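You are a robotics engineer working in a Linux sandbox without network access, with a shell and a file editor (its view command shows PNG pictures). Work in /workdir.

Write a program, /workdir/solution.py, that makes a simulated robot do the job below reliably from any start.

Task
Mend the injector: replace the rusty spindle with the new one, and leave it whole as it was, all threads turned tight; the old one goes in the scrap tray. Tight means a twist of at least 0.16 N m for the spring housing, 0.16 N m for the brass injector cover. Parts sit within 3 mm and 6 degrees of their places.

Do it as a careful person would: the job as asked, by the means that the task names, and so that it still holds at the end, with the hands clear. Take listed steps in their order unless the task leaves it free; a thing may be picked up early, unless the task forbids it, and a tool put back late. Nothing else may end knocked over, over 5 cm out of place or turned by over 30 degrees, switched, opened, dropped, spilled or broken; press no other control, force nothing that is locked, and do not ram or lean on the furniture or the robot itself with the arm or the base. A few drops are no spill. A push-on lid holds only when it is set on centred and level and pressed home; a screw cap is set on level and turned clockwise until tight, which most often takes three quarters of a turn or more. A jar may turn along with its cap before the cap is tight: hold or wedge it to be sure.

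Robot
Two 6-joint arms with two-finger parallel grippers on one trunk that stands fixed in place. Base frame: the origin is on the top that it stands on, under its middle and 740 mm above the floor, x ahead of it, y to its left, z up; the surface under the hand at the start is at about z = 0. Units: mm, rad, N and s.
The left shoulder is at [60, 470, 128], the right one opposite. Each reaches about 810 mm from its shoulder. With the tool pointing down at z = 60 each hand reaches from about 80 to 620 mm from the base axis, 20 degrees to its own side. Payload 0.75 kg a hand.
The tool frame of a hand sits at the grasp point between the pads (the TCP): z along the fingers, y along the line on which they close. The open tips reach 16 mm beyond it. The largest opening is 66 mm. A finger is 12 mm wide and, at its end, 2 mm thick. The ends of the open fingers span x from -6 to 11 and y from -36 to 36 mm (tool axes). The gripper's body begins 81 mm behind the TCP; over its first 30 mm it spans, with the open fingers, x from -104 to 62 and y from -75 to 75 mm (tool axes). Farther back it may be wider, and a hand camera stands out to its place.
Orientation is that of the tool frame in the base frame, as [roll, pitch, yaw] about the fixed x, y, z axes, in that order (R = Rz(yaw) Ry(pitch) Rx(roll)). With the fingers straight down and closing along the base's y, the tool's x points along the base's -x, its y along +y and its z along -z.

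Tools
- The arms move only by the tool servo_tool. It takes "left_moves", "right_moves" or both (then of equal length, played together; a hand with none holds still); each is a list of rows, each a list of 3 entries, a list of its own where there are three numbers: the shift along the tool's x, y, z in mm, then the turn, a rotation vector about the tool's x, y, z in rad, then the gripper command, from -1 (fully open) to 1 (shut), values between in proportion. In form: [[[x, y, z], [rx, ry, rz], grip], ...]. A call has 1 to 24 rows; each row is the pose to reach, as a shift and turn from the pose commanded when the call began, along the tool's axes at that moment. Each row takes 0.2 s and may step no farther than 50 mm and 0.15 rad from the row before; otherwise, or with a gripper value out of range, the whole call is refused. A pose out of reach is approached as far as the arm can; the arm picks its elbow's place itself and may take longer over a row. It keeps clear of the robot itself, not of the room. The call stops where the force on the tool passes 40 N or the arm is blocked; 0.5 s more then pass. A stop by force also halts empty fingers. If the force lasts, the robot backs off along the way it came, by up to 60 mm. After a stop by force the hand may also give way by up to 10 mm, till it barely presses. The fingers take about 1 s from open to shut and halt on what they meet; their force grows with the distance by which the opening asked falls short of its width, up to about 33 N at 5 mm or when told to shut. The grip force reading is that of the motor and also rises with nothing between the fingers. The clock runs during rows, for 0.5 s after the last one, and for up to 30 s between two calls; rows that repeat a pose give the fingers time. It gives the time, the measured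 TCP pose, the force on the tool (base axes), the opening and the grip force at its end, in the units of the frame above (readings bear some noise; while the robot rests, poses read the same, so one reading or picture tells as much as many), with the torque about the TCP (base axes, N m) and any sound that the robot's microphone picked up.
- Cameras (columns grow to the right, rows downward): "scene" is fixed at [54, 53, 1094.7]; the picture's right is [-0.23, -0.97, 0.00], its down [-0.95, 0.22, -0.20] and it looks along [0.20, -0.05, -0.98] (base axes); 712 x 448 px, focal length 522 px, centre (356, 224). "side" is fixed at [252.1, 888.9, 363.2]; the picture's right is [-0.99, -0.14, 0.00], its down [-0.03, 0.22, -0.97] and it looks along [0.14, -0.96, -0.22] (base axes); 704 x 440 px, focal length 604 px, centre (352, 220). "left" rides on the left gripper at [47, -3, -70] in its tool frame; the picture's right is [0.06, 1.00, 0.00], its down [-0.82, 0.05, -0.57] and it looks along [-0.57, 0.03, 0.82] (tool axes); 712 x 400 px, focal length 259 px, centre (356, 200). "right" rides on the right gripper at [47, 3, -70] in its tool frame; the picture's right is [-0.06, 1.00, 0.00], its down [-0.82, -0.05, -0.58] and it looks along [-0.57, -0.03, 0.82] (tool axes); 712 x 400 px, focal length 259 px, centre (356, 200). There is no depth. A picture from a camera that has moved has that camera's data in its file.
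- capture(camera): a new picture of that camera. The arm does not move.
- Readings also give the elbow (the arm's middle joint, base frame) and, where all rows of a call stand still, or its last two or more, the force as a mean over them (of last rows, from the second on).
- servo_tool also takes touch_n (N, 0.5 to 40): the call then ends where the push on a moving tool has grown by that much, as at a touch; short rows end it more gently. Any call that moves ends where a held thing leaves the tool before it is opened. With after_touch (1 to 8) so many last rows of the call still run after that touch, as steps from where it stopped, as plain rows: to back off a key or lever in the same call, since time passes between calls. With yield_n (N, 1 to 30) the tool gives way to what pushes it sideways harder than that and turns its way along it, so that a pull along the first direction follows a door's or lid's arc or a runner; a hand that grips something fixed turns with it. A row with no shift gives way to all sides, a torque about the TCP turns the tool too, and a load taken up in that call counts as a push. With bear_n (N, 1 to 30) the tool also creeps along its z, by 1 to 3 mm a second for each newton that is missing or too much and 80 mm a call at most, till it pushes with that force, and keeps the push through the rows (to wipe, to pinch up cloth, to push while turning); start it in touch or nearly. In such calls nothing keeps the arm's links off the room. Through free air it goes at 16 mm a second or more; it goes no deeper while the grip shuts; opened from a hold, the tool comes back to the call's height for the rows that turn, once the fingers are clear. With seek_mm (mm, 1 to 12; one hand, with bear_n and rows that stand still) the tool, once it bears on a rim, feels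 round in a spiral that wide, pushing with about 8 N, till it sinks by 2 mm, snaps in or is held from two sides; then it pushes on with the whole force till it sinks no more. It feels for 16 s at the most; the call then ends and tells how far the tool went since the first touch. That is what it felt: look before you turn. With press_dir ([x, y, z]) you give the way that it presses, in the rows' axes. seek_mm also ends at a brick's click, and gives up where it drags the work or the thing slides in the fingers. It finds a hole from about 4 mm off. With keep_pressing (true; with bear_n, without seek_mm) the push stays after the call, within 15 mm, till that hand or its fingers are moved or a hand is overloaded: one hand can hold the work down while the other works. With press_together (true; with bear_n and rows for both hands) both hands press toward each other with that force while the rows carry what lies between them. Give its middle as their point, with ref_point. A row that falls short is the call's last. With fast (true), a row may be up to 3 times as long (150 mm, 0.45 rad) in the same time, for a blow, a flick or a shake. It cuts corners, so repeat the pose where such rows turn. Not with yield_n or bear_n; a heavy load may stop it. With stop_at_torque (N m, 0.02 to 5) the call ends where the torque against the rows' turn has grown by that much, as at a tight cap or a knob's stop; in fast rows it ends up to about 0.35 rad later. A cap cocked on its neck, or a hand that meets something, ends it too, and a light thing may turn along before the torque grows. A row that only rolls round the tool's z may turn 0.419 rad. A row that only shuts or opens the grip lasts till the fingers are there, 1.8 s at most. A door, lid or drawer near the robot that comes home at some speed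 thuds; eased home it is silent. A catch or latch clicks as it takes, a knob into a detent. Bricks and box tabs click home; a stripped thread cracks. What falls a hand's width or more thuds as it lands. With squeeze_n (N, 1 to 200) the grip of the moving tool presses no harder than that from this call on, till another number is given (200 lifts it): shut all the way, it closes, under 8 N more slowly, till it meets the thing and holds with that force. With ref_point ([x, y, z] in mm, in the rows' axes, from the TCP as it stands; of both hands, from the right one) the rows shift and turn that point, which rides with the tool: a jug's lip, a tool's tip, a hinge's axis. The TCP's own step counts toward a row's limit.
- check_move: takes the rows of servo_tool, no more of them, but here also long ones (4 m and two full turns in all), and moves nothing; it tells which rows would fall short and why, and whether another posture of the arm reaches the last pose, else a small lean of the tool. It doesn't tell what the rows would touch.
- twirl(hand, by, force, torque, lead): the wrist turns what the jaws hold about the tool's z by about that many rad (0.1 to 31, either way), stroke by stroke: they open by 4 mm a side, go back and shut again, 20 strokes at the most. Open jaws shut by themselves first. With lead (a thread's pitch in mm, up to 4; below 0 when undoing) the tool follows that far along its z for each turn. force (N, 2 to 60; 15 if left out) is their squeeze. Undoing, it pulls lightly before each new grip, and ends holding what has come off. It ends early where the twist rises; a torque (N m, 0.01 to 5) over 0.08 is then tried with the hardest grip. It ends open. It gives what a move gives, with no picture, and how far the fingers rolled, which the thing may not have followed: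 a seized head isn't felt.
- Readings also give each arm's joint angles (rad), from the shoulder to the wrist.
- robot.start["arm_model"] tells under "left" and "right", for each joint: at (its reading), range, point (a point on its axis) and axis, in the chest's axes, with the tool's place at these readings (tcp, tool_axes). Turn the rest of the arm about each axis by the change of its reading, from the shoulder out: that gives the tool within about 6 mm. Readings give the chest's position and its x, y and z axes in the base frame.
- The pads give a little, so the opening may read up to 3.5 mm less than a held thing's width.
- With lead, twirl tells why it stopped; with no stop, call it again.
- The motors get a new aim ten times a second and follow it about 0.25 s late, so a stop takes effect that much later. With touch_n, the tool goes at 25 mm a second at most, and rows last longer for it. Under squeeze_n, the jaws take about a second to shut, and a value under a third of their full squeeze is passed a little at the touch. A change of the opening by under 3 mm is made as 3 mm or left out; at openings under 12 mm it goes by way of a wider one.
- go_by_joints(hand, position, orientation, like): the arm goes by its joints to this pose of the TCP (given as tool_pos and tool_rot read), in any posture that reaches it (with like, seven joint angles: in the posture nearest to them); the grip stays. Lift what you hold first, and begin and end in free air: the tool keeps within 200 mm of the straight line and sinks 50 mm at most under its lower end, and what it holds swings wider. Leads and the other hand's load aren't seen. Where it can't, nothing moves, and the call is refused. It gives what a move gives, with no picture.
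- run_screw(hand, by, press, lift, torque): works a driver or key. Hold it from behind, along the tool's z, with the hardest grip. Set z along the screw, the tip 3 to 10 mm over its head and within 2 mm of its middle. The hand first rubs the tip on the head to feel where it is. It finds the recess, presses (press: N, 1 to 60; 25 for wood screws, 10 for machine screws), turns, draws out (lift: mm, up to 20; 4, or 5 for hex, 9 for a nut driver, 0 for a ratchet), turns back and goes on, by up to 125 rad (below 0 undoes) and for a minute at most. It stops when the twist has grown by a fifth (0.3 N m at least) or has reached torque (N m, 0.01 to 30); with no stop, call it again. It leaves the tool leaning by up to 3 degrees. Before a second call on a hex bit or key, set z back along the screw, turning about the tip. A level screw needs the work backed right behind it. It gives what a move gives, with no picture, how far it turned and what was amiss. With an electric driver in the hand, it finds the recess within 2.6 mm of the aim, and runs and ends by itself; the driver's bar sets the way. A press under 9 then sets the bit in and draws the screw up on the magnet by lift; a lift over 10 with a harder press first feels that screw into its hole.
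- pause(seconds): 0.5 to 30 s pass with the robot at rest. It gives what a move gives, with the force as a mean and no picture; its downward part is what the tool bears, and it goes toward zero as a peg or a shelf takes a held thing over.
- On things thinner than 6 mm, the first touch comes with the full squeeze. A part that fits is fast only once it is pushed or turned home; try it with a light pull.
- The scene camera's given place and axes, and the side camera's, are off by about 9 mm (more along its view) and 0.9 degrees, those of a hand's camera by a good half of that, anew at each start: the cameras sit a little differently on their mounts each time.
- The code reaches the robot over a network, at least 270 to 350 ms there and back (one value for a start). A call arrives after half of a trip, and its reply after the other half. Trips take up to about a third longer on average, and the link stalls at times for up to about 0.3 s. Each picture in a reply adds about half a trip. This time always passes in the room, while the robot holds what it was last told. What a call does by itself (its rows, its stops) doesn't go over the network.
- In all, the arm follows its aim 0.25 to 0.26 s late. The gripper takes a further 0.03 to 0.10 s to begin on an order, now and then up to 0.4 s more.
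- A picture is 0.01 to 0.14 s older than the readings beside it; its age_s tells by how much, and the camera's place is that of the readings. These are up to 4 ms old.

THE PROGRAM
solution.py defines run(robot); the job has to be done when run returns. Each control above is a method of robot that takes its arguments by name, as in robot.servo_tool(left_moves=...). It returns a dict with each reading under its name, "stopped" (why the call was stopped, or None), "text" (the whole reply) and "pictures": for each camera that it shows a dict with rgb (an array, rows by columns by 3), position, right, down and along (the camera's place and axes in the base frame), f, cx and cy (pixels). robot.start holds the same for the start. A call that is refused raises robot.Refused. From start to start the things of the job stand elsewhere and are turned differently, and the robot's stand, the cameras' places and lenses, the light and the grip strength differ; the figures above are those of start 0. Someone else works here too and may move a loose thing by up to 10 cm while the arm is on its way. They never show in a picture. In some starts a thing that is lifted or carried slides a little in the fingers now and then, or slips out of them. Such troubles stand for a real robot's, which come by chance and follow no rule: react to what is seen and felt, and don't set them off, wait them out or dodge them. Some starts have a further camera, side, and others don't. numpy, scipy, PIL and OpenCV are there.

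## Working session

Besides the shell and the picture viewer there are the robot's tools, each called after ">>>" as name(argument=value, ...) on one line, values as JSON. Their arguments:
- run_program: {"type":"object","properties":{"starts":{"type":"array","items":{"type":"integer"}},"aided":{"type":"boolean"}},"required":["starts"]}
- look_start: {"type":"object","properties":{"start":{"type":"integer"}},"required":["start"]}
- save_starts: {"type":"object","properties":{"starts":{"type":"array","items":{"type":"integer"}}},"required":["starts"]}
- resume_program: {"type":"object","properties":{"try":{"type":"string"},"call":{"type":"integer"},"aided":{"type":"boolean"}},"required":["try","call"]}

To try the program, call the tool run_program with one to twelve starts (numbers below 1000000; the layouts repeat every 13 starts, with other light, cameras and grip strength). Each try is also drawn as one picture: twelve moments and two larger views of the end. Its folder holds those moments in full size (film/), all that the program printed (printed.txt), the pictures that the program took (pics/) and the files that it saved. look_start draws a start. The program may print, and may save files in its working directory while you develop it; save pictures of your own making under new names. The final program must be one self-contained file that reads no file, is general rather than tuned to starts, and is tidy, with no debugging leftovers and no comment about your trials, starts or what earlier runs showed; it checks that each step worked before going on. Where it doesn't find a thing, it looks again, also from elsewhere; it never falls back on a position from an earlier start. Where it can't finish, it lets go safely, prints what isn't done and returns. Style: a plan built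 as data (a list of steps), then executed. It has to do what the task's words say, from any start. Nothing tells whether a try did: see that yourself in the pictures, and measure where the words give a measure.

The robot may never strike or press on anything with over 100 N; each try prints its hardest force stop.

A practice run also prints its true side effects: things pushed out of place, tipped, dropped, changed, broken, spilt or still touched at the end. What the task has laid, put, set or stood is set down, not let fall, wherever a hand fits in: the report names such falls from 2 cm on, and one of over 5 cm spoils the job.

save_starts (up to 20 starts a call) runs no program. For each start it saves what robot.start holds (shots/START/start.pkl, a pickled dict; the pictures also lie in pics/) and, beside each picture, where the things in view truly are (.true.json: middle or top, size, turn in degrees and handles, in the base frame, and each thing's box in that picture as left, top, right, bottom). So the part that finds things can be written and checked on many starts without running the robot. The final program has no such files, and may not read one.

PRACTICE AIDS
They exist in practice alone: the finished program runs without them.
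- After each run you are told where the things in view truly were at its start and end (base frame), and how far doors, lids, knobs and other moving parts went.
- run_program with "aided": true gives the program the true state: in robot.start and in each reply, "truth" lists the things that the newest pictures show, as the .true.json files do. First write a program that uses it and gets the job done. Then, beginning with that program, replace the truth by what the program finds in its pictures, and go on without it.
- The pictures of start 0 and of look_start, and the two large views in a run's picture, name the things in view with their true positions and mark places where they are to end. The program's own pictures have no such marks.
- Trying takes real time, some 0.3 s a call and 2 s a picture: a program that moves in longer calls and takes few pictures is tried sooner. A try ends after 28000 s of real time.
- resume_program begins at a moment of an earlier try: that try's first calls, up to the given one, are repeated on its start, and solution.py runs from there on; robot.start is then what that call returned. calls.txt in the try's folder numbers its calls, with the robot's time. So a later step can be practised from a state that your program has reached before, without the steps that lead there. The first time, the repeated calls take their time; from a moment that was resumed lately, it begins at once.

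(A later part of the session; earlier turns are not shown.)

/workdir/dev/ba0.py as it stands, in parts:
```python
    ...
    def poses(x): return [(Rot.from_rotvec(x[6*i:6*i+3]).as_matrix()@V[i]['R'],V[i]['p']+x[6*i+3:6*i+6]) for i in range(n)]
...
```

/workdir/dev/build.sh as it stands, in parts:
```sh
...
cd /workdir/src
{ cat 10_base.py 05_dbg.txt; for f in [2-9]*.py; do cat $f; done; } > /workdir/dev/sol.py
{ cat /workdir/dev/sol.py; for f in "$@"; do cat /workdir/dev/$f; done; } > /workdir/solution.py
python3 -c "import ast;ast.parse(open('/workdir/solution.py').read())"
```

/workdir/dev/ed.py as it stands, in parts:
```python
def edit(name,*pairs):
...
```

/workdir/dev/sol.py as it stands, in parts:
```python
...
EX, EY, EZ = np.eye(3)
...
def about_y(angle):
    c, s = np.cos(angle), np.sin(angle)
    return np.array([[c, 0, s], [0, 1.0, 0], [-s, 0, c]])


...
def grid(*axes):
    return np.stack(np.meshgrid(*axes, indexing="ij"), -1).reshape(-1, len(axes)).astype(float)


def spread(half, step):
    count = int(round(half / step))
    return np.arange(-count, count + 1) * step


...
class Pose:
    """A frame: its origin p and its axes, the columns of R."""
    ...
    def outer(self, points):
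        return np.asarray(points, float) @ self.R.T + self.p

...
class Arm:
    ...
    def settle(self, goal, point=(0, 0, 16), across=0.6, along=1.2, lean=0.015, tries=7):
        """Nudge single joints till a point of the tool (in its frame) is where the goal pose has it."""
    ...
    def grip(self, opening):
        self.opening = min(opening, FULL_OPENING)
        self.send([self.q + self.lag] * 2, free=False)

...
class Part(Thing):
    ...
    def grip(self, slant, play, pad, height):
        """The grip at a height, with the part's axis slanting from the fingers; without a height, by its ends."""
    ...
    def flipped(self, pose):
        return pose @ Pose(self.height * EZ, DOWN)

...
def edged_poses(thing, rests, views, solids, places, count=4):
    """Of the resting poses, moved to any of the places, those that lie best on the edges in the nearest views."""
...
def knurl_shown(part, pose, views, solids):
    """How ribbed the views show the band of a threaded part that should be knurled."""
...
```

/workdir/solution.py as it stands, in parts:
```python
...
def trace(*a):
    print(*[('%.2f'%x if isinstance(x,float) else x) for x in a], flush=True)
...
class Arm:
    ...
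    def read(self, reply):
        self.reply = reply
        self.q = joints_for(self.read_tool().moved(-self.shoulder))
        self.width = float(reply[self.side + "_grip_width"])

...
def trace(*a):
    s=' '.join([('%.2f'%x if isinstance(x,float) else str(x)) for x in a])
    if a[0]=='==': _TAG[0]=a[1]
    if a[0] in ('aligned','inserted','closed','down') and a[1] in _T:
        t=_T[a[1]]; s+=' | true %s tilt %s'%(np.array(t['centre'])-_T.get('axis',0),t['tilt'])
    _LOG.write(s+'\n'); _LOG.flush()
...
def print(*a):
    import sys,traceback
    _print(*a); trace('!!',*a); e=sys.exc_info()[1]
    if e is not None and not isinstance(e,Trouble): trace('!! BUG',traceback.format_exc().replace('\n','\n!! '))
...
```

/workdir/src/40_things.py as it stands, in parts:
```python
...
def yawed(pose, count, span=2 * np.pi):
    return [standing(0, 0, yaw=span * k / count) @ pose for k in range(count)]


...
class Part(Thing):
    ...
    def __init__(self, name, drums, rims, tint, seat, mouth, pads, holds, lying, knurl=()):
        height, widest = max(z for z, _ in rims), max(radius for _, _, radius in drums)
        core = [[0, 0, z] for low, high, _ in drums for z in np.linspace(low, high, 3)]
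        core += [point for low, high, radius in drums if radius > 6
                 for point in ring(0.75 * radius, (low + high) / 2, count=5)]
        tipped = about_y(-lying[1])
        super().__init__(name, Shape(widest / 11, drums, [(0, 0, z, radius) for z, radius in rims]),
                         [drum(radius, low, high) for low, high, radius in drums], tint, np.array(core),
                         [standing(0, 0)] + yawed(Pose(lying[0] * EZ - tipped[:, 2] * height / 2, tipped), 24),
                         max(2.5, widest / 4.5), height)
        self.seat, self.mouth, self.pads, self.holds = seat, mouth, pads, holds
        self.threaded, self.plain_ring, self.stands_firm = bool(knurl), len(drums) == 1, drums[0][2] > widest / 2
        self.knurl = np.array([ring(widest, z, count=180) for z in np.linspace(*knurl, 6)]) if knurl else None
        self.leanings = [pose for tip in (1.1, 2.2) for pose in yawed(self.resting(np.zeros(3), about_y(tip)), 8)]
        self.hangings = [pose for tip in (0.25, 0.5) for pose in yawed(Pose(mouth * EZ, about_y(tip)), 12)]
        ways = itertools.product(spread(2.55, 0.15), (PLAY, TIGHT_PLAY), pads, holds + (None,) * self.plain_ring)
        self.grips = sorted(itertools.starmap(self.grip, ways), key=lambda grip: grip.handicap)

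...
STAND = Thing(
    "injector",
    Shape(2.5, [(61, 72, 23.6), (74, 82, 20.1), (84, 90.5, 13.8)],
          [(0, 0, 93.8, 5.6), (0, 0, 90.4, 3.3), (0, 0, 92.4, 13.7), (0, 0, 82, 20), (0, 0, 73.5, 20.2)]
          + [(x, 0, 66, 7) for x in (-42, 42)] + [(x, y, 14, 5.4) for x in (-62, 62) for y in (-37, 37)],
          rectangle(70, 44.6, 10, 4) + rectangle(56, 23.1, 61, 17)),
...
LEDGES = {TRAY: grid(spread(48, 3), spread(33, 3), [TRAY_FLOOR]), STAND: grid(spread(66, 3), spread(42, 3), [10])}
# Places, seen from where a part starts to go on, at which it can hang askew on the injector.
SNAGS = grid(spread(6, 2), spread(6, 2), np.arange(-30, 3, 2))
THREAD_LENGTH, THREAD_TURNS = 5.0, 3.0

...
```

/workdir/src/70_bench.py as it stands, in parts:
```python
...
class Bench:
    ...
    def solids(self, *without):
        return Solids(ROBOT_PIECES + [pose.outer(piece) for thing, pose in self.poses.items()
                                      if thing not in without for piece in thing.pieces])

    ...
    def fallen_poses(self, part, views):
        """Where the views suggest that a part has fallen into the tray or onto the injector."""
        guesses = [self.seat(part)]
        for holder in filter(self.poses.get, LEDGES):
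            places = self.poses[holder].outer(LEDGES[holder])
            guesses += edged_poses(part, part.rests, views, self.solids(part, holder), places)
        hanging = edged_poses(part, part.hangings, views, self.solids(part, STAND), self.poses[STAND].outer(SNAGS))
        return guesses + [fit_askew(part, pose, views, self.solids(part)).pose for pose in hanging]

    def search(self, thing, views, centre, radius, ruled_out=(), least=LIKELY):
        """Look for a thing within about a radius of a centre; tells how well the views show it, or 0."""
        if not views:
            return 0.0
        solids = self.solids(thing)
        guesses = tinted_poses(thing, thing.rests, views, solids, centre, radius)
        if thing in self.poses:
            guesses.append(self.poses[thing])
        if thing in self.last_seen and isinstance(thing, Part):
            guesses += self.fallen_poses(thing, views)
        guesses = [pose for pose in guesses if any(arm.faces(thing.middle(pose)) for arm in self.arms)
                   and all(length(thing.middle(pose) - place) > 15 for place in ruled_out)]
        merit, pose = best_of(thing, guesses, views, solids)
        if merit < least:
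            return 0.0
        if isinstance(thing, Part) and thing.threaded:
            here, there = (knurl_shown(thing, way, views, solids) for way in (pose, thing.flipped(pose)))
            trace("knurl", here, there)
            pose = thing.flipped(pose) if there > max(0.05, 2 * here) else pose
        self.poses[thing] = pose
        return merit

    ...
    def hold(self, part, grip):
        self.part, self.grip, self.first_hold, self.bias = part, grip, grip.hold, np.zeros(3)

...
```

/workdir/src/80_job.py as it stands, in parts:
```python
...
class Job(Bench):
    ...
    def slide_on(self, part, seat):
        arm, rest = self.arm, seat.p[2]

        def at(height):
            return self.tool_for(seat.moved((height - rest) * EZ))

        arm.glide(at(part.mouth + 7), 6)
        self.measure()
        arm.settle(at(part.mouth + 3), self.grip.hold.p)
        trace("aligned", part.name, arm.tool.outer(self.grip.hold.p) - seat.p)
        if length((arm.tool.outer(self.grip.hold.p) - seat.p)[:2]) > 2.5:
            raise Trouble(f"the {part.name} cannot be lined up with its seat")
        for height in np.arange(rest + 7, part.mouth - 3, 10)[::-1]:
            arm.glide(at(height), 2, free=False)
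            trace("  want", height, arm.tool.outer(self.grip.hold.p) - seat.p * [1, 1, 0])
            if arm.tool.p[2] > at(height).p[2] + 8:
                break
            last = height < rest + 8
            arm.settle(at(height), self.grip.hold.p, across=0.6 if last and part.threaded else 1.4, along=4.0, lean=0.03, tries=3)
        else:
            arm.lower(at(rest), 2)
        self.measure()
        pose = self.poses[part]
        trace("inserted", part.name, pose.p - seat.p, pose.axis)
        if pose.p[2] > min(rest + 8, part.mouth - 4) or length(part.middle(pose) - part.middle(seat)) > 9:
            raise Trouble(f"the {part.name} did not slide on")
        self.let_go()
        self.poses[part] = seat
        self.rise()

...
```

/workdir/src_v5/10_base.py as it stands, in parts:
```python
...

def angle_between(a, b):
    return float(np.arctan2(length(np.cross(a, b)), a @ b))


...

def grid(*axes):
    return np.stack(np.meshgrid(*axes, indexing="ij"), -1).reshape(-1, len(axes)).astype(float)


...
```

```bash
cd /workdir; cat dev/log.py; cat dev/sum.sh; cat dev/ed.py; cat /tmp/n | tail -70
```

```text
# ---- dev logging
VIEWS=[]; _T={}; _TAG=['']; _LOG=open('log.txt','w')
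def trace(*a):
    s=' '.join([('%.2f'%x if isinstance(x,float) else str(x)) for x in a])
    if a[0]=='==': _TAG[0]=a[1]
    if a[0] in ('aligned','inserted','closed','down') and a[1] in _T:
        t=_T[a[1]]; s+=' | true %s tilt %s'%(np.array(t['centre'])-_T.get('axis',0),t['tilt'])
    _LOG.write(s+'\n'); _LOG.flush()
_print=print
def print(*a):
    import sys,traceback
    _print(*a); trace('!!',*a); e=sys.exc_info()[1]
    if e is not None and not isinstance(e,Trouble): trace('!! BUG',traceback.format_exc().replace('\n','\n!! '))
def TRUTH(reply): return {t['name']:t for t in reply.get('truth',[]) if 'centre' in t and t['name'] not in ('carton','wax tin')}
_read=Arm.read
def _rd(self,reply):
    _read(self,reply)
    T=TRUTH(reply)
    if 'axis' not in _T and COVER.name in T: _T['axis']=np.array(T[COVER.name]['centre'])*[1,1,0]
    job=_JOB[0] if _JOB else None
    for n,t in T.items():
        if n in _T and length(np.array(t['centre'])-_T[n]['centre'])>3 and not (job and job.part and job.part.name==n):
            trace('   ~moved',reply['clock'],n,_T[n]['centre'],'->',t['centre'],t['tilt'],'tool',self.tool.p)
        _T[n]=t
    ex=[l for l in reply.get('text','').split('\n') if l and not l.startswith(('right','chest','left','clock'))]
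    F=reply.get(self.side+'_ft_force')
    if F is not None and length(np.array(F))>25: trace('   ~force',reply['clock'],F,self.tool.p)
    if reply.get('stopped') or any('sound' in l or 'heard' in l for l in ex): trace('   ~reply',reply.get('clock'),reply.get('stopped'),ex)
Arm.read=_rd
_look=Arm.look
def _lk(self):
    v=_look(self); J=_JOB[0]
    VIEWS.append(dict(tag=_TAG[0],rgb=cv2.imencode('.jpg',v.rgb,[1,97,cv2.IMWRITE_JPEG_SAMPLING_FACTOR,cv2.IMWRITE_JPEG_SAMPLING_FACTOR_444])[1],f=v.f,q=v.q,w=self.width,truth=dict(_T),clock=self.reply['clock'],
        poses={t.name:(p.p,p.R) for t,p in J.poses.items()},held=None if not J.part else (J.part.name,J.grip.hold.p,J.grip.hold.R),side=self.side))
    trace('   [view %d]'%(len(VIEWS)-1))
    return v
Arm.look=_lk
_JOB=[]; _init=Job.__init__
def _in(self,robot): _init(self,robot); _JOB.append(self)
Job.__init__=_in
_run=run
def run(robot):
    try: _run(robot)
    finally:
        import resource
        trace('end',_JOB[0].arm.reply['clock'],_time.time()-_T0,'cpu',_time.process_time(),'MB',resource.getrusage(0).ru_maxrss//1024)
        for d in VIEWS:
            a=[a for a in _JOB[0].arms if a.side==d['side']][0]; c,t=a.camera_at(d['q']),a.tool_at(d['q'])
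            d.update(cam=(c.p,c.R),tool=(t.p,t.R),wood=a.wood,errors=a.errors)
        _pickle.dump(VIEWS,open('views.pkl','wb'))
cv2.setNumThreads(1)
import ctypes as _ct
    for _n in ('scipy_openblas_set_num_threads64_','scipy_openblas_set_num_threads'):
        if hasattr(_ct.CDLL(_l),_n): getattr(_ct.CDLL(_l),_n)(1)
#!/bin/bash
for d in "$@"; do echo "######## $d"; grep -a "^== .* [1-9] [0-9.]*$\|~\|^!!\|^end" /workdir/runs/$d/log.txt | grep -v "torque grew" | cut -c1-${W:-190}; done
def edit(name,*pairs):
    p='/workdir/src/'+name; s=open(p).read()
    for a,b in zip(pairs[::2],pairs[1::2]):
        if isinstance(a,tuple):
            i=s.index(a[0]); j=s.index(a[1],i+1) if a[1] else len(s); s=s[:i]+b+s[j:]
        else:
            assert s.count(a)==1,(s.count(a),a); s=s.replace(a,b)
    open(p,'w').write(s)
024_start38   38 brass injector merit 0.25 err  64.2 tilt   89/ 90 true [  20. -236.   23.] d 246 6.5s miss
024_start38  141 bronze spring  merit 0.36 err   8.8 tilt   92/180 true [-195.   34.    6.] d 194 5.7s miss
024_start39   47 bronze spring  merit 0.59 err   2.1 tilt   90/ 90 true [100. 143.  11.] d 6 4.6s 
024_start39   61 blue pressure  merit 0.71 err   0.8 tilt   92/ 90 true [73. 67. 10.] d 76 4.8s 
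024_start39   90 new spindle    merit 0.61 err   1.2 tilt  100/103 true [-31. -80.  13.] d 21 7.8s 
024_start40  146 spring housing merit 0.57 err   4.2 tilt  180/180 true [ -81. -110.   32.] d 136 5.7s 
024_start41   30 brass injector merit 0.39 err 205.0 tilt   92/ 90 true [191.  -5.  23.] d 176 6.5s FALSE
024_start41   82 blue pressure  merit 0.66 err   1.6 tilt   91/ 90 true [174. -77.  10.] d 29 3.9s 
024_start41   99 rusty spindle  merit 0.70 err   3.1 tilt   98/ 98 true [  72. -254.   14.] d 28 7.9s 
024_start41  113 new spindle    merit 0.59 err   1.2 tilt   99/ 99 true [ 94. -52.  10.] d 104 7.5s 
024_start41  212 bronze spring  merit 0.36 err  46.6 tilt   88/  0 true [115. -85.   6.] d 42 4.6s miss
024_start41  223 bronze spring  merit 0.34 err  55.9 tilt   90/  0 true [115. -85.   6.] d 58 4.8s miss
024_start42   30 brass injector merit 0.65 err   6.0 tilt   90/ 90 true [ 60. 135.  24.] d 89 5.4s 
024_start42   76 rusty spindle  merit 0.60 err   8.2 tilt  100/ 99 true [  77. -203.   14.] d 41 7.1s FALSE
024_start42  103 blue pressure  merit 0.65 err   5.5 tilt   92/ 90 true [153. -81.  10.] d 47 4.1s 
027_start54   38 spring housing merit 0.65 err   2.7 tilt   89/ 90 true [181. -81.  18.] d 61 5.2s 
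027_start54  125 spring housing merit 0.63 err   1.3 tilt   90/ 90 true [157.   7.  18.] d 65 5.9s 
027_start54  170 brass injector merit 0.79 err   3.0 tilt   90/ 90 true [ 173. -150.   24.] d 203 6.0s 
027_start55   47 bronze spring  merit 0.61 err 144.6 tilt   89/ 90 true [ 1. 57. 22.] d 9 4.5s FALSE
027_start55  103 blue pressure  merit 0.66 err   5.8 tilt   91/ 90 true [131. 108.  10.] d 38 3.7s 
027_start57   80 new spindle    merit 0.28 err  23.7 tilt   23/  0 true [-11. -27. 100.] d 1 6.9s miss
027_start59   56 blue pressure  merit 0.71 err   1.7 tilt   89/ 90 true [233. 203.  10.] d 103 3.6s 
027_start59   99 blue pressure  merit 0.76 err   2.4 tilt    0/180 true [222. 208.  13.] d 47 2.2s 
027_start61   38 spring housing merit 0.40 err   6.7 tilt   89/ 96 true [ 61. -33.  21.] d 169 4.7s 
027_start61   65 bronze spring  merit 0.46 err   4.0 tilt    0/ 90 true [126.   5.  10.] d 117 3.8s 
027_start61   92 rusty spindle  merit 0.34 err  11.2 tilt  121/115 true [  59. -201.   24.] d 38 6.9s miss
027_start61  194 rusty spindle  merit 0.31 err  35.4 tilt   67/115 true [  59. -201.   24.] d 209 7.2s miss
027_start62   68 rusty spindle  merit 0.69 err   2.2 tilt   99/ 99 true [  92. -226.   14.] d 14 6.3s 
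027_start62   96 blue pressure  merit 0.73 err   1.8 tilt   88/ 90 true [107. -99.  10.] d 129 2.7s 
027_start62  157 spring housing merit 0.68 err   0.4 tilt    0/  0 true [  0.   0. 121.] d 8 4.2s 
027_start63   56 blue pressure  merit 0.21 err 258.1 tilt   88/180 true [-6. 21. 25.] d 62 2.7s miss
027_start64   65 blue pressure  merit 0.66 err   2.1 tilt   88/ 90 true [-163.   53.   10.] d 118 2.5s 
027_start64   94 new spindle    merit 0.58 err   1.0 tilt  100/ 99 true [111.  87.  10.] d 80 4.6s 
037_start84   39 brass injector merit 0.66 err   0.3 tilt    0/  0 true [  0.   0. 119.] d 3 6.8s 
037_start84   62 spring housing merit 0.68 err   0.3 tilt    0/  0 true [  0.   0. 121.] d 4 7.8s 
037_start84  178 brass injector merit 0.69 err   2.1 tilt    0/  0 true [ 96. 174.  40.] d 6 6.3s 
037_start90   39 brass injector merit 0.69 err   0.5 tilt    0/  0 true [  0.   0. 119.] d 3 7.3s 
037_start90   62 spring housing merit 0.65 err   0.2 tilt    0/  0 true [  0.   0. 121.] d 1 7.0s 
037_start90  120 new spindle    merit 0.32 err 162.7 tilt   98/ 99 true [192.   4.  10.] d 192 7.6s miss
037_start90  162 blue pressure  merit 0.71 err   1.0 tilt    1/  0 true [  0.   0. 118.] d 1 4.8s 
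037_start90  179 bronze spring  merit 0.73 err   1.6 tilt    0/  0 true [ 88. 169.   6.] d 2 3.8s 
037_start91   30 brass injector merit 0.68 err   0.4 tilt    0/  0 true [  0.   0. 119.] d 5 7.9s 
037_start91   53 spring housing merit 0.67 err   0.1 tilt   31/ 31 true [ -8.  11. 146.] d 10 7.6s 
037_start92   49 bronze spring  merit 0.75 err   4.3 tilt    0/  0 true [-98.  70.   6.] d 7 5.5s 
037_start92   72 rusty spindle  merit 0.73 err   0.6 tilt    0/  0 true [  0.   0. 102.] d 3 6.5s 
037_start92   87 rusty spindle  merit 0.31 err  42.5 tilt   68/ 99 true [  28. -271.   10.] d 246 7.7s miss
037_start92  163 bronze spring  merit 0.76 err   3.8 tilt    0/  0 true [-83.  66.   6.] d 12 4.3s 
037_start92  211 brass injector merit 0.69 err   4.9 tilt    0/  0 true [  4. 150.  40.] d 8 5.1s 
037_start93   47 bronze spring  merit 0.73 err   0.3 tilt   25/ 25 true [ -1.  -2. 139.] d 4 5.1s 
037_start93  130 blue pressure  merit 0.71 err   0.9 tilt    1/  0 true [  0.   1. 118.] d 4 4.6s 
037_start93  155 rusty spindle  merit 0.36 err  35.7 tilt   97/110 true [ 125. -254.   21.] d 57 7.6s miss
037_start93  229 brass injector merit 0.72 err   1.0 tilt    0/  0 true [129.  60.  40.] d 4 6.8s 
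037_start94   66 rusty spindle  merit 0.29 err  57.0 tilt   99/112 true [ 117. -272.   22.] d 105 6.5s miss
037_start94  464 blue pressure  merit 0.72 err   1.2 tilt    1/  0 true [  0.  -1. 118.] d 1 4.6s 
037_start94  481 bronze spring  merit 0.74 err   4.6 tilt    0/  0 true [-26. 134.   6.] d 20 4.9s 
037_start95   95 blue pressure  merit 0.82 err   0.2 tilt    0/  0 true [ 79. -65.  13.] d 2 3.8s 
037_start95  107 blue pressure  merit 0.82 err   0.9 tilt    0/  0 true [ 67. -27.  13.] d 42 3.8s 
037_start96   30 brass injector merit 0.66 err   0.3 tilt    0/  0 true [  0.   0. 119.] d 5 6.8s 
037_start96   62 bronze spring  merit 0.67 err   0.3 tilt   28/ 29 true [  3.   0. 140.] d 5 4.6s 
037_start96  158 rusty spindle  merit 0.71 err   0.5 tilt    0/  0 true [  0.   0. 102.] d 1 7.1s 
033_start84   38 brass injector merit 0.65 err   0.3 tilt    0/  0 true [  0.   0. 119.] d 4 7.7s 
033_start84   51 brass injector merit 0.65 err   0.4 tilt    0/  0 true [  0.   0. 119.] d 4 7.4s 
033_start85   90 blue pressure  merit 0.69 err   3.3 tilt    0/  0 true [275. 327.  13.] d 88 2.2s 
029_start67  140 brass injector merit 0.66 err   2.8 tilt   90/ 90 true [ 22. 165.  24.] d 144 6.6s 
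030_start79   79 new spindle    merit 0.58 err   3.5 tilt   99/ 99 true [ -12. -116.   10.] d 56 6.9s 
030_start79  113 blue pressure  merit 0.75 err   3.2 tilt    0/  0 true [-65. 105.  13.] d 69 3.7s 
023_start25   80 new spindle    merit 0.45 err   1.3 tilt  100/ 99 true [ 30. 121.  10.] d 207 6.5s 
023_start27  139 brass injector merit 0.59 err   6.9 tilt    0/  0 true [-23. 237.  40.] d 12 4.7s 
023_start31  103 bronze spring  merit 0.72 err   7.4 tilt    0/  0 true [ 175. -149.    6.] d 86 4.7s 
023_start37  119 bronze spring  merit 0.77 err   0.6 tilt    0/  0 true [-127.   60.    6.] d 63 4.2s 
```

```bash
cd /workdir; cp -r src src_v6; cat > dev/e_tmp.py <<'EOF'
from ed import edit
edit('40_things.py',
"""        self.hangings = [pose for tip in (0.25, 0.5) for pose in yawed(Pose(mouth * EZ, about_y(tip)), 12)]
""",
"""        self.hangings = [pose for tip in (0.22, 0.48) for pose in yawed(Pose(np.zeros(3), about_y(tip)), 12)]
        self.snags = grid(spread(6, 2), spread(6, 2), np.arange(min(seat + 6, mouth - 30), mouth + 3, 2))
""",
"""# Places, seen from where a part starts to go on, at which it can hang askew on the injector.
SNAGS = grid(spread(6, 2), spread(6, 2), np.arange(-30, 3, 2))
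""", "")
edit('70_bench.py',
"""        hanging = edged_poses(part, part.hangings, views, self.solids(part, STAND), self.poses[STAND].outer(SNAGS))
""",
"""        snags = self.poses[STAND].outer(part.snags)
        hanging = edged_poses(part, part.hangings, views, self.solids(part, STAND), snags)
""")
EOF
cd dev && python3 e_tmp.py && ./build.sh log.py && (python3 t35.py 038 > /tmp/n38 2>&1 & python3 t35.py 037 > /tmp/n37 2>&1; wait); cat /tmp/n38 /tmp/n37
```

```text
038_start100   30 brass injector merit 0.71 err   0.2 tilt    0/  0 true [  0.   0. 119.] d 3 6.1s 
038_start100   53 spring housing merit 0.71 err   0.5 tilt   11/ 11 true [  3.   3. 127.] d 2 5.8s 
038_start101   30 brass injector merit 0.70 err   0.5 tilt    0/  0 true [  0.   0. 119.] d 0 6.4s 
038_start101   53 spring housing merit 0.69 err   0.6 tilt    1/  0 true [  0.   0. 121.] d 3 6.1s 
038_start101   76 bronze spring  merit 0.72 err   1.2 tilt    0/  0 true [  0.   0. 136.] d 1 4.5s 
038_start101   99 blue pressure  merit 0.67 err   1.3 tilt    1/  0 true [  0.   0. 118.] d 0 3.7s 
038_start101  122 rusty spindle  merit 0.72 err   0.4 tilt    0/  0 true [  0.   0. 102.] d 1 6.6s 
038_start91   30 brass injector merit 0.67 err   0.2 tilt    0/  0 true [  0.   0. 119.] d 1 6.7s 
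038_start91   53 spring housing merit 0.62 err   0.3 tilt    0/  0 true [  0.   0. 121.] d 5 6.0s 
038_start91   76 bronze spring  merit 0.72 err   0.7 tilt    3/  0 true [  0.   1. 136.] d 2 4.9s 
038_start91   99 blue pressure  merit 0.66 err   0.7 tilt    1/  0 true [  0.   1. 118.] d 3 4.9s 
038_start91  122 rusty spindle  merit 0.71 err   0.7 tilt    0/  0 true [  0.   0. 102.] d 2 6.3s 
038_start92   30 brass injector merit 0.69 err   0.2 tilt    1/  0 true [  0.   0. 119.] d 2 6.4s 
038_start92   53 spring housing merit 0.68 err   0.3 tilt    1/  0 true [  0.   0. 121.] d 2 5.7s 
038_start92   76 bronze spring  merit 0.72 err   1.0 tilt    0/  0 true [  1.   0. 136.] d 2 4.5s 
038_start92   99 blue pressure  merit 0.72 err   0.9 tilt    1/  0 true [  0.   0. 118.] d 1 4.3s 
038_start92  122 rusty spindle  merit 0.73 err   0.4 tilt    1/  0 true [  0.   0. 102.] d 4 5.6s 
038_start93   30 brass injector merit 0.72 err   0.3 tilt    0/  0 true [  0.   0. 119.] d 2 6.1s 
038_start93   53 spring housing merit 0.73 err   0.3 tilt    0/  0 true [  0.   0. 121.] d 4 5.5s 
038_start93   85 blue pressure  merit 0.72 err   0.9 tilt    1/  0 true [  1.   0. 118.] d 1 4.2s 
038_start93  108 rusty spindle  merit 0.78 err   0.4 tilt    0/  0 true [  0.   0. 102.] d 4 5.2s 
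038_start94   30 brass injector merit 0.62 err   0.7 tilt    0/  0 true [  0.   0. 119.] d 2 5.3s 
038_start94   53 spring housing merit 0.68 err   0.7 tilt    0/  0 true [  0.   0. 121.] d 1 4.9s 
038_start94   76 bronze spring  merit 0.72 err   0.7 tilt    0/  0 true [  0.   0. 136.] d 2 4.1s 
038_start94   99 blue pressure  merit 0.71 err   1.2 tilt    2/  0 true [  0.   1. 118.] d 1 3.9s 
038_start94  122 rusty spindle  merit 0.74 err   0.4 tilt    0/  0 true [  0.   0. 102.] d 2 4.4s 
038_start96   30 brass injector merit 0.65 err   0.6 tilt    0/  0 true [  0.   0. 119.] d 2 4.0s 
038_start96   53 spring housing merit 0.63 err   0.4 tilt    1/  0 true [  0.   0. 121.] d 5 3.1s 
038_start96   76 bronze spring  merit 0.68 err   1.1 tilt    0/  0 true [  0.   0. 136.] d 3 2.5s 
038_start96  100 blue pressure  merit 0.66 err   1.2 tilt    1/  0 true [ -1.   0. 118.] d 2 2.4s 
038_start96  123 rusty spindle  merit 0.69 err   0.6 tilt    0/  0 true [  0.   0. 102.] d 3 3.4s 
038_start98   30 brass injector merit 0.69 err   0.5 tilt    0/  0 true [  0.   0. 119.] d 3 3.6s 
038_start98   53 spring housing merit 0.70 err   0.5 tilt    0/  0 true [  0.   0. 121.] d 3 3.4s 
038_start98   76 bronze spring  merit 0.74 err   0.5 tilt    2/  0 true [  0.   0. 136.] d 2 2.3s 
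038_start98   99 blue pressure  merit 0.71 err   0.9 tilt    0/  0 true [  0.  -1. 118.] d 6 2.4s 
038_start98  122 rusty spindle  merit 0.73 err   0.7 tilt    0/  0 true [  0.   0. 102.] d 1 3.6s 
038_start99   30 brass injector merit 0.69 err   0.2 tilt    0/  0 true [  0.   0. 119.] d 1 3.8s 
038_start99   53 spring housing merit 0.68 err   0.2 tilt    0/  0 true [  0.   0. 121.] d 4 3.1s 
038_start99   85 blue pressure  merit 0.70 err   0.8 tilt    0/  0 true [  0.   0. 118.] d 1 2.5s 
038_start99  108 rusty spindle  merit 0.73 err   0.5 tilt    0/  0 true [  0.   0. 102.] d 1 3.3s 
037_start84   39 brass injector merit 0.67 err   0.3 tilt    0/  0 true [  0.   0. 119.] d 3 6.3s 
037_start84   62 spring housing merit 0.68 err   0.3 tilt    0/  0 true [  0.   0. 121.] d 4 5.8s 
037_start84  178 brass injector merit 0.69 err   2.1 tilt    0/  0 true [ 96. 174.  40.] d 6 5.4s 
037_start90   39 brass injector merit 0.70 err   0.5 tilt    0/  0 true [  0.   0. 119.] d 3 6.4s 
037_start90   62 spring housing merit 0.65 err   0.2 tilt    0/  0 true [  0.   0. 121.] d 1 5.8s 
037_start90  120 new spindle    merit 0.32 err 162.7 tilt   98/ 99 true [192.   4.  10.] d 192 6.2s miss
037_start90  162 blue pressure  merit 0.71 err   1.0 tilt    1/  0 true [  0.   0. 118.] d 1 4.5s 
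037_start90  179 bronze spring  merit 0.73 err   1.6 tilt    0/  0 true [ 88. 169.   6.] d 2 4.1s 
037_start91   30 brass injector merit 0.68 err   0.4 tilt    0/  0 true [  0.   0. 119.] d 5 6.2s 
037_start91   53 spring housing merit 0.67 err   0.1 tilt   31/ 31 true [ -8.  11. 146.] d 10 5.8s 
037_start92   49 bronze spring  merit 0.75 err   4.3 tilt    0/  0 true [-98.  70.   6.] d 7 3.9s 
037_start92   72 rusty spindle  merit 0.73 err   0.6 tilt    0/  0 true [  0.   0. 102.] d 3 6.3s 
037_start92   87 rusty spindle  merit 0.29 err 212.6 tilt   99/ 99 true [  28. -271.   10.] d 246 7.0s miss
037_start92  163 bronze spring  merit 0.76 err   3.8 tilt    0/  0 true [-83.  66.   6.] d 12 4.2s 
037_start92  211 brass injector merit 0.69 err   4.9 tilt    0/  0 true [  4. 150.  40.] d 8 5.9s 
037_start93   47 bronze spring  merit 0.73 err   0.3 tilt   25/ 25 true [ -1.  -2. 139.] d 4 4.8s 
037_start93  130 blue pressure  merit 0.71 err   0.8 tilt    1/  0 true [  0.   1. 118.] d 4 4.3s 
037_start93  155 rusty spindle  merit 0.55 err   3.2 tilt  102/110 true [ 125. -254.   21.] d 57 5.6s 
037_start93  229 brass injector merit 0.72 err   1.0 tilt    0/  0 true [129.  60.  40.] d 4 5.2s 
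037_start94   66 rusty spindle  merit 0.29 err  57.0 tilt   99/112 true [ 117. -272.   22.] d 105 5.3s miss
037_start94  464 blue pressure  merit 0.72 err   1.2 tilt    1/  0 true [  0.  -1. 118.] d 1 3.2s 
037_start94  481 bronze spring  merit 0.74 err   4.6 tilt    0/  0 true [-26. 134.   6.] d 20 4.0s 
037_start95   95 blue pressure  merit 0.82 err   0.2 tilt    0/  0 true [ 79. -65.  13.] d 2 3.1s 
037_start95  107 blue pressure  merit 0.82 err   0.9 tilt    0/  0 true [ 67. -27.  13.] d 42 2.9s 
037_start96   30 brass injector merit 0.67 err   0.4 tilt    0/  0 true [  0.   0. 119.] d 5 6.3s 
037_start96   62 bronze spring  merit 0.67 err   0.3 tilt   28/ 29 true [  3.   0. 140.] d 5 4.7s 
037_start96  158 rusty spindle  merit 0.71 err   0.5 tilt    0/  0 true [  0.   0. 102.] d 1 5.7s 
```

```bash
cd /workdir; cat > dev/final.py <<'EOF'
import glob,re,ast,sys,collections
src=''.join(open(f).read()+'\n' for f in sorted(glob.glob('/workdir/src/*.py')))
src='\n'.join(l.rstrip() for l in src.split('\n') if not l.strip().startswith('trace('))
src=re.sub(r'\n{4,}','\n\n\n',src)
src=re.sub(r'\n+(# -{20,} .*)\n+(?=(def|class|@))',r'\n\n\n\1\n\n\n',src)
src=re.sub(r'\n+(# -{20,} .*)\n+(?=[A-Z#])',r'\n\n\n\1\n\n',src)
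src=src.rstrip()+'\n'
out=sys.argv[1] if len(sys.argv)>1 else '/workdir/solution.py'
open(out,'w').write(src)
T=ast.parse(src)
for n,l in enumerate(src.split('\n'),1):
    if len(l)>120: print('long',n,len(l),l.strip()[:60])
    if 'trace(' in l: print('trace',n)
loads=collections.Counter([n.id for n in ast.walk(T) if isinstance(n,ast.Name) and isinstance(n.ctx,ast.Load)]+[n.attr for n in ast.walk(T) if isinstance(n,ast.Attribute) and isinstance(n.ctx,ast.Load)])
for n in ast.walk(T):
    if isinstance(n,(ast.FunctionDef,ast.ClassDef)) and not loads[n.name] and not n.name.startswith('__'): print('unused def',n.name)
    if isinstance(n,ast.Attribute) and isinstance(n.ctx,ast.Store) and not loads[n.attr]: print('unused attr',n.attr,n.lineno)
    if isinstance(n,ast.Name) and isinstance(n.ctx,ast.Store) and not loads[n.id] and n.id!='_': print('unused name',n.id,n.lineno)
    if isinstance(n,(ast.Import,ast.ImportFrom)):
        for a in n.names:
            if not loads[a.asname or a.name]: print('unused import',a.name)
    if isinstance(n,ast.FunctionDef):
        L={m.id for m in ast.walk(n) if isinstance(m,ast.Name) and isinstance(m.ctx,ast.Load)}
        for m in ast.walk(n):
            if isinstance(m,ast.Name) and isinstance(m.ctx,ast.Store) and m.id not in L and m.id!='_': print('unused local',n.name,m.id,m.lineno)
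        for a in n.args.args:
            if a.arg not in L and a.arg!='self': print('unused arg',n.name,a.arg)
print(len(src.split('\n')),'lines')
EOF
python3 dev/final.py /tmp/final.py
```

```text
long 1824 130 arm.settle(at(height), self.grip.hold.p, across=0.6 if last 
unused def swing
unused def run
1913 lines
```

```bash
cd /workdir; grep -n "angle_between\|swing(" src/*.py; cat > dev/e_tmp.py <<'EOF'
from ed import edit
edit('10_base.py', ("def angle_between(a, b):", "def grid(*axes):"), "")
edit('80_job.py',
"""            last = height < rest + 8
            arm.settle(at(height), self.grip.hold.p, across=0.6 if last and part.threaded else 1.4, along=4.0, lean=0.03, tries=3)
""",
"""            play = 0.6 if part.threaded and height < rest + 8 else 1.4
            arm.settle(at(height), self.grip.hold.p, across=play, along=4.0, lean=0.03, tries=3)
""")
edit('70_bench.py',
"""            here, there = (knurl_shown(thing, way, views, solids) for way in (pose, thing.flipped(pose)))
            trace("knurl", here, there)
            pose = thing.flipped(pose) if there > max(0.05, 2 * here) else pose
""",
"""            as_fitted, other_way = (knurl_shown(thing, way, views, solids) for way in (pose, thing.flipped(pose)))
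            trace("knurl", as_fitted, other_way)
            pose = thing.flipped(pose) if other_way > max(0.05, 2 * as_fitted) else pose
""")
EOF
cd dev && python3 e_tmp.py && ./build.sh log.py && python3 final.py /tmp/final.py; grep -n -B4 -A4 -- '^# ------' /tmp/final.py | cut -c1-110
```

```text
src/10_base.py:59:def angle_between(a, b):
src/10_base.py:63:def swing(a, b):
src/10_base.py:68:    return turn(unit(pivot) * angle_between(a, b))
unused def run
1901 lines
18-class Trouble(Exception):
19-    """A step did not work out; the message tells why."""
20-
21-
22:# ---------------------------------------------------------------- geometry
23-
24-EX, EY, EZ = np.eye(3)
25-DOWN = np.diag([-1.0, 1.0, -1.0])
26-
--
126-        leave = np.minimum.reduceat(np.where(far < near + 1e-6, 1, crossing), self.starts, -1)
127-        return (np.maximum(enter, 0) < np.minimum(leave, 1)).any(-1)
128-
129-
130:# ---------------------------------------------------------------- pictures
131-
132-# Convex pieces of a finger as (x, y outward from its pad, z) in the tool frame.
133-FINGER_PIECES = (
134-    [(x, y, z) for xs, ys, z in (((-3, 9), (0, 2.5), 16.5), ((-33, 21), (0, 15), -42)) for x in xs for y i
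--
227-        places = np.array([point.pt for point in points]).reshape(-1, 2) * scale + corner
228-        return places, self.project(np.c_[places, np.zeros(len(places))]), descriptors
229-
230-
231:# ---------------------------------------------------------------- calibration
232-
233-
234-def shared_grain(first, second):
235-    """Pixels in two views that show the same spots of the bench top."""
--
285-            view.camera, view.tool = arm.camera_at(view.q), arm.tool_at(view.q)
286-    return True
287-
288-
289:# ---------------------------------------------------------------- outlines
290-
291-
292-class Shape:
293-    """What a thing looks like in its own frame: round drums (low z, high z, radius), circles and straight
--
406-        scaled = scaled + np.linalg.solve(normal, trust * slopes.T @ (weights * places).sum(1) - scaled)
407-    return Fit(posed(scaled), float(weights.sum(1).mean()), len(slopes))
408-
409-
410:# ---------------------------------------------------------------- the arm
411-
412-UPPER_ARM = np.array([59.55, 0.0, 300.0])
413-FOREARM = 300.0
414-HAND = 199.75
--
647-        count = min(int(abs(angle - start[5]) / step) + 1, 24)
648-        return self.send(np.linspace(start, np.r_[start[:5], angle], count + 1)[1:], free=False, **options
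649-
650-
651:# ---------------------------------------------------------------- the things
652-
653-PLAY, TIGHT_PLAY = 14.0, 7.0  # how much wider than a part the fingers open
654-
655-# Tints: weights of redness and blueness against the bench's wood, and the range over which the tint sets 
--
800-ROBOT_PIECES = [drum(72, 0, 60), drum(60, 60, 120), np.vstack([ring(50, 120), ring(50, 640, x=-200)])] + [
801-    piece for y in (470, -470) for piece in (drum(120, 0, 25, 60, y), drum(70, 0, 170, 60, y))]
802-
803-
804:# ---------------------------------------------------------------- finding things
805-
806-LIKELY, SEEN, SURE, CERTAIN = 0.38, 0.45, 0.53, 0.6  # how much of an outline has to lie on edges
807-
808-
--
948-    rows, columns = np.nonzero(room[::5, ::5] > 25)
949-    return np.c_[corner + 5 * cell * np.c_[columns, rows], np.zeros(len(rows))], room[::5, ::5][rows, colu
950-
951-
952:# ---------------------------------------------------------------- room for the hand
953-
954-TRAVEL_FLOOR = 80.0  # no loose thing is taller
955-TRAVEL_ROOM = 15.0
956-FELT = 4.0  # the last of a held part's way down, which is not planned but felt
--
1111-                least, limit, best = cost, cost, grip
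1112-    return least, best
1113-
1114-
1115:# ---------------------------------------------------------------- seeing and handling
1116-
1117-# Joint angles from which the hand camera sees the bench, and those of an idle arm.
1118-FAN = [(-0.25, -0.3, 1.55, 0, 1.9, 0), (-0.7, -0.6, 1.75, 0, 2.0, 0), (-1.28, -0.35, 1.6, 0, 2.1, 0),
1119-       (-1.3, -0.1, 1.35, 0, 1.9, -0.9), (-1.25, 0.25, 0.9, 0.3, 1.85, -1.3), (-1.3, 0.35, 0.7, 0, 2.1, 0
--
1587-                return self.take(part, goals)
1588-        raise Trouble(f"no hand can bring the {part.name} to its place")
1589-
1590-
1591:# ---------------------------------------------------------------- the steps of the job
1592-
1593-SEATED = 2.5  # a part this near its seat sits on it
1594-STROKE = 1.5  # the wrist turns this far either way
1595-# Twists beyond the friction of the wrist, in N m: where the strokes end, what is aimed at, and what will
--
1838-        if self.part:
1839-            self.park()
1840-
1841-
1842:# ---------------------------------------------------------------- the plan
1843-
1844-
1845-@dataclass
1846-class Step:
```

>>> run_program(starts=[102,103,104,105,106,107,108,110,115], aided=true)

```text
start 102: the program ran to its end; ended at 1554 s after 725 calls; force stops 0; side effects: none; picture: runs/039_start102/film.png
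truly, at the start (base frame, mm): new spindle middle [242.0, 69.0, 10.0], turned 172.0 degrees; brass injector cover middle [240.0, 200.0, 114.0], turned -90.0 degrees; scrap tray top [330.0, -20.0, 4.0], turned -90.0 degrees; leaflet middle [465.0, 301.0, 133.0], turned -83.0 degrees; wax tin middle [627.0, -411.0, 23.0], turned -83.0 degrees
truly, at the end (base frame, mm): new spindle middle [240.0, 200.0, 102.0], turned 28.0 degrees; brass injector cover middle [240.0, 200.0, 114.0], turned -61.0 degrees; rusty spindle middle [331.0, -18.0, 14.0], turned -52.0 degrees; scrap tray top [330.0, -20.0, 4.0], turned -90.0 degrees; leaflet middle [465.0, 301.0, 133.0], turned -83.0 degrees; wax tin middle [627.0, -411.0, 23.0], turned -83.0 degrees
Trouble in the step 'fit the new spindle': the hand has no room to place the new spindle
Trouble in the step 'fit the new spindle': the hand has no room to place the new spindle
The injector is mended.

start 103: the program ran to its end; ended at 1468 s after 683 calls; force stops 0; side effects: none; picture: runs/039_start103/film.png
truly, at the start (base frame, mm): new spindle middle [146.0, 56.0, 10.0], turned -104.0 degrees; brass injector cover middle [340.0, 200.0, 114.0], turned -90.0 degrees; scrap tray top [430.0, -20.0, 4.0], turned -90.0 degrees; spindle block middle [244.0, 43.0, 15.0], turned -102.0 degrees; leaflet middle [633.0, 289.0, 133.0], turned -74.0 degrees; scrap tray middle [430.0, -20.0, 14.0], turned -90.0 degrees
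truly, at the end (base frame, mm): new spindle middle [340.0, 200.0, 102.0], turned -33.0 degrees; brass injector cover middle [340.0, 200.0, 114.0], turned -78.0 degrees; rusty spindle middle [427.0, -14.0, 14.0], turned -18.0 degrees; scrap tray top [430.0, -20.0, 4.0], turned -90.0 degrees; steel wear strip middle [163.0, 680.0, 6.0], turned -102.0 degrees
The injector is mended.

start 104: the program ran to its end; ended at 1393 s after 664 calls; force stops 0; side effects: none; picture: runs/039_start104/film.png
truly, at the start (base frame, mm): new spindle middle [286.0, 129.0, 38.0], turned 158.0 degrees; brass injector cover middle [340.0, 200.0, 114.0], turned -90.0 degrees; scrap tray top [430.0, -20.0, 4.0], turned -90.0 degrees; spindle block middle [310.0, 0.0, 15.0], turned -90.0 degrees; leaflet middle [664.0, 179.0, 133.0], turned -107.0 degrees
truly, at the end (base frame, mm): new spindle middle [340.0, 200.0, 102.0], turned 98.0 degrees; brass injector cover middle [340.0, 200.0, 114.0], turned -64.0 degrees; rusty spindle middle [445.0, -19.0, 14.0], turned -157.0 degrees; scrap tray top [430.0, -20.0, 4.0], turned -90.0 degrees
The injector is mended.

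start 105: the program ran to its end; ended at 1424 s after 674 calls; force stops 0; side effects: none; picture: runs/039_start105/film.png
truly, at the start (base frame, mm): new spindle middle [268.0, 126.0, 38.0], turned -62.0 degrees; brass injector cover middle [240.0, 200.0, 114.0], turned -90.0 degrees; scrap tray top [330.0, -20.0, 4.0], turned -90.0 degrees; leaflet middle [450.0, 304.0, 133.0], turned -76.0 degrees; wax tin middle [627.0, -411.0, 23.0], turned -83.0 degrees
truly, at the end (base frame, mm): new spindle middle [240.0, 200.0, 102.0], turned -48.0 degrees; brass injector cover middle [240.0, 200.0, 114.0], turned -51.0 degrees; rusty spindle middle [331.0, -18.0, 14.0], turned -46.0 degrees; scrap tray top [330.0, -20.0, 4.0], turned -90.0 degrees; leaflet middle [450.0, 304.0, 133.0], turned -76.0 degrees
Trouble in the step 'fit the spring': the blue pressure spring is no longer there
The injector is mended.

start 106: the program ran to its end; ended at 1340 s after 617 calls; force stops 0; side effects: none; picture: runs/039_start106/film.png
truly, at the start (base frame, mm): new spindle middle [109.0, 123.0, 38.0], turned 124.0 degrees; brass injector cover middle [140.0, 200.0, 114.0], turned -90.0 degrees; scrap tray top [230.0, -20.0, 4.0], turned -90.0 degrees; leaflet middle [436.0, 284.0, 133.0], turned -82.0 degrees; wax tin middle [527.0, -411.0, 23.0], turned -83.0 degrees; carton middle [540.0, -290.0, 45.0], turned -90.0 degrees
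truly, at the end (base frame, mm): new spindle middle [140.0, 200.0, 102.0], turned 138.0 degrees; brass injector cover middle [140.0, 200.0, 114.0], turned -59.0 degrees; rusty spindle middle [241.0, -16.0, 14.0], turned 150.0 degrees; scrap tray top [230.0, -20.0, 4.0], turned -90.0 degrees; wax tin middle [527.0, -411.0, 23.0], turned -83.0 degrees; leaflet middle [436.0, 284.0, 133.0], turned -82.0 degrees; carton middle [540.0, -290.0, 45.0], turned -90.0 degrees
The injector is mended.

start 107: the program ran to its end; ended at 1286 s after 618 calls; force stops 0; side effects: none; picture: runs/039_start107/film.png
truly, at the start (base frame, mm): new spindle middle [156.0, 72.0, 38.0], turned 33.0 degrees; brass injector cover middle [140.0, 150.0, 114.0], turned -90.0 degrees; scrap tray top [230.0, -70.0, 4.0], turned -90.0 degrees; leaflet middle [386.0, 277.0, 133.0], turned -105.0 degrees; wax tin middle [527.0, -461.0, 23.0], turned -83.0 degrees; carton middle [540.0, -340.0, 45.0], turned -90.0 degrees; carton middle [526.0, 680.0, 23.0], turned -85.0 degrees
truly, at the end (base frame, mm): new spindle middle [140.0, 150.0, 102.0], turned 17.0 degrees; brass injector cover middle [140.0, 150.0, 114.0], turned -139.0 degrees; rusty spindle middle [232.0, -64.0, 14.0], turned 173.0 degrees; scrap tray top [230.0, -70.0, 4.0], turned -90.0 degrees; leaflet middle [386.0, 277.0, 133.0], turned -105.0 degrees; wax tin middle [527.0, -461.0, 23.0], turned -83.0 degrees; carton middle [540.0, -340.0, 45.0], turned -90.0 degrees
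The injector is mended.

start 108: the program ran to its end; ended at 1413 s after 669 calls; force stops 0; side effects: none; picture: runs/039_start108/film.png
truly, at the start (base frame, mm): new spindle middle [142.0, 124.0, 38.0], turned -27.0 degrees; brass injector cover middle [140.0, 200.0, 114.0], turned -90.0 degrees; scrap tray top [230.0, -20.0, 4.0], turned -90.0 degrees; leaflet middle [320.0, 292.0, 133.0], turned -78.0 degrees; wax tin middle [527.0, -411.0, 23.0], turned -83.0 degrees; carton middle [540.0, -290.0, 45.0], turned -90.0 degrees
truly, at the end (base frame, mm): new spindle middle [140.0, 200.0, 102.0], turned -27.0 degrees; brass injector cover middle [140.0, 200.0, 114.0], turned -58.0 degrees; rusty spindle middle [237.0, -19.0, 14.0], turned 141.0 degrees; scrap tray top [230.0, -20.0, 4.0], turned -90.0 degrees; leaflet middle [320.0, 292.0, 133.0], turned -78.0 degrees; wax tin middle [527.0, -411.0, 23.0], turned -83.0 degrees; carton middle [540.0, -290.0, 45.0], turned -90.0 degrees
The injector is mended.

start 110: the program ran to its end; ended at 1615 s after 735 calls; force stops 0; side effects: none; picture: runs/039_start110/film.png
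truly, at the start (base frame, mm): new spindle middle [96.0, -139.0, 10.0], turned 114.0 degrees; brass injector cover middle [240.0, 200.0, 114.0], turned -90.0 degrees; scrap tray top [315.0, 52.0, 4.0], turned 72.0 degrees; leaflet middle [552.0, 183.0, 133.0], turned -85.0 degrees; scrap tray middle [315.0, 52.0, 14.0], turned 72.0 degrees
truly, at the end (base frame, mm): new spindle middle [240.0, 200.0, 102.0], turned -3.0 degrees; brass injector cover middle [240.0, 200.0, 114.0], turned -59.0 degrees; rusty spindle middle [321.0, 61.0, 14.0], turned 124.0 degrees; scrap tray top [315.0, 52.0, 4.0], turned 72.0 degrees
Trouble in the step 'lay the new spindle ready': the new spindle is no longer there
The injector is mended.

start 115: the program ran to its end; ended at 1907 s after 851 calls; force stops 0; side effects: none; picture: runs/039_start115/film.png
truly, at the start (base frame, mm): new spindle middle [242.0, 69.0, 10.0], turned 172.0 degrees; brass injector cover middle [240.0, 200.0, 114.0], turned -90.0 degrees; scrap tray top [330.0, -20.0, 4.0], turned -90.0 degrees; leaflet middle [465.0, 301.0, 133.0], turned -83.0 degrees; wax tin middle [627.0, -411.0, 23.0], turned -83.0 degrees
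truly, at the end (base frame, mm): new spindle middle [240.0, 200.0, 102.0], turned 25.0 degrees; spring housing middle [240.0, 200.0, 116.0], turned -65.0 degrees; brass injector cover middle [179.0, 402.0, 23.0], turned -33.0 degrees; rusty spindle middle [341.0, -17.0, 14.0], turned 172.0 degrees; scrap tray top [330.0, -20.0, 4.0], turned -90.0 degrees; leaflet middle [465.0, 301.0, 133.0], turned -83.0 degrees; wax tin middle [627.0, -411.0, 23.0], turned -83.0 degrees
Trouble in the step 'fit the new spindle': the hand has no room to place the new spindle
Trouble in the step 'fit the new spindle': the hand has no room to place the new spindle
Trouble in the step 'fit the cover': the left arm was stopped: stopped in row 11 (left hand): the held thing left the tool; the commanded pose is now the measured one
Trouble in the step 'fit the cover': the left arm fell short
Trouble in the step 'fit the cover': the left arm fell short
Trouble in the step 'fit the cover': the left arm fell short
Trouble in the step 'fit the cover': the left arm fell short
Trouble in the step 'fit the cover': the left arm fell short
Trouble in the step 'fit the cover': the fingers cannot get round the brass injector cover
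Trouble in the step 'fit the cover': the brass injector cover is out of reach
Trouble in the step 'fit the cover': the brass injector cover is out of reach
Trouble in the step 'fit the cover': the brass injector cover is out of reach
Not done: fit the cover; tighten the cover
```

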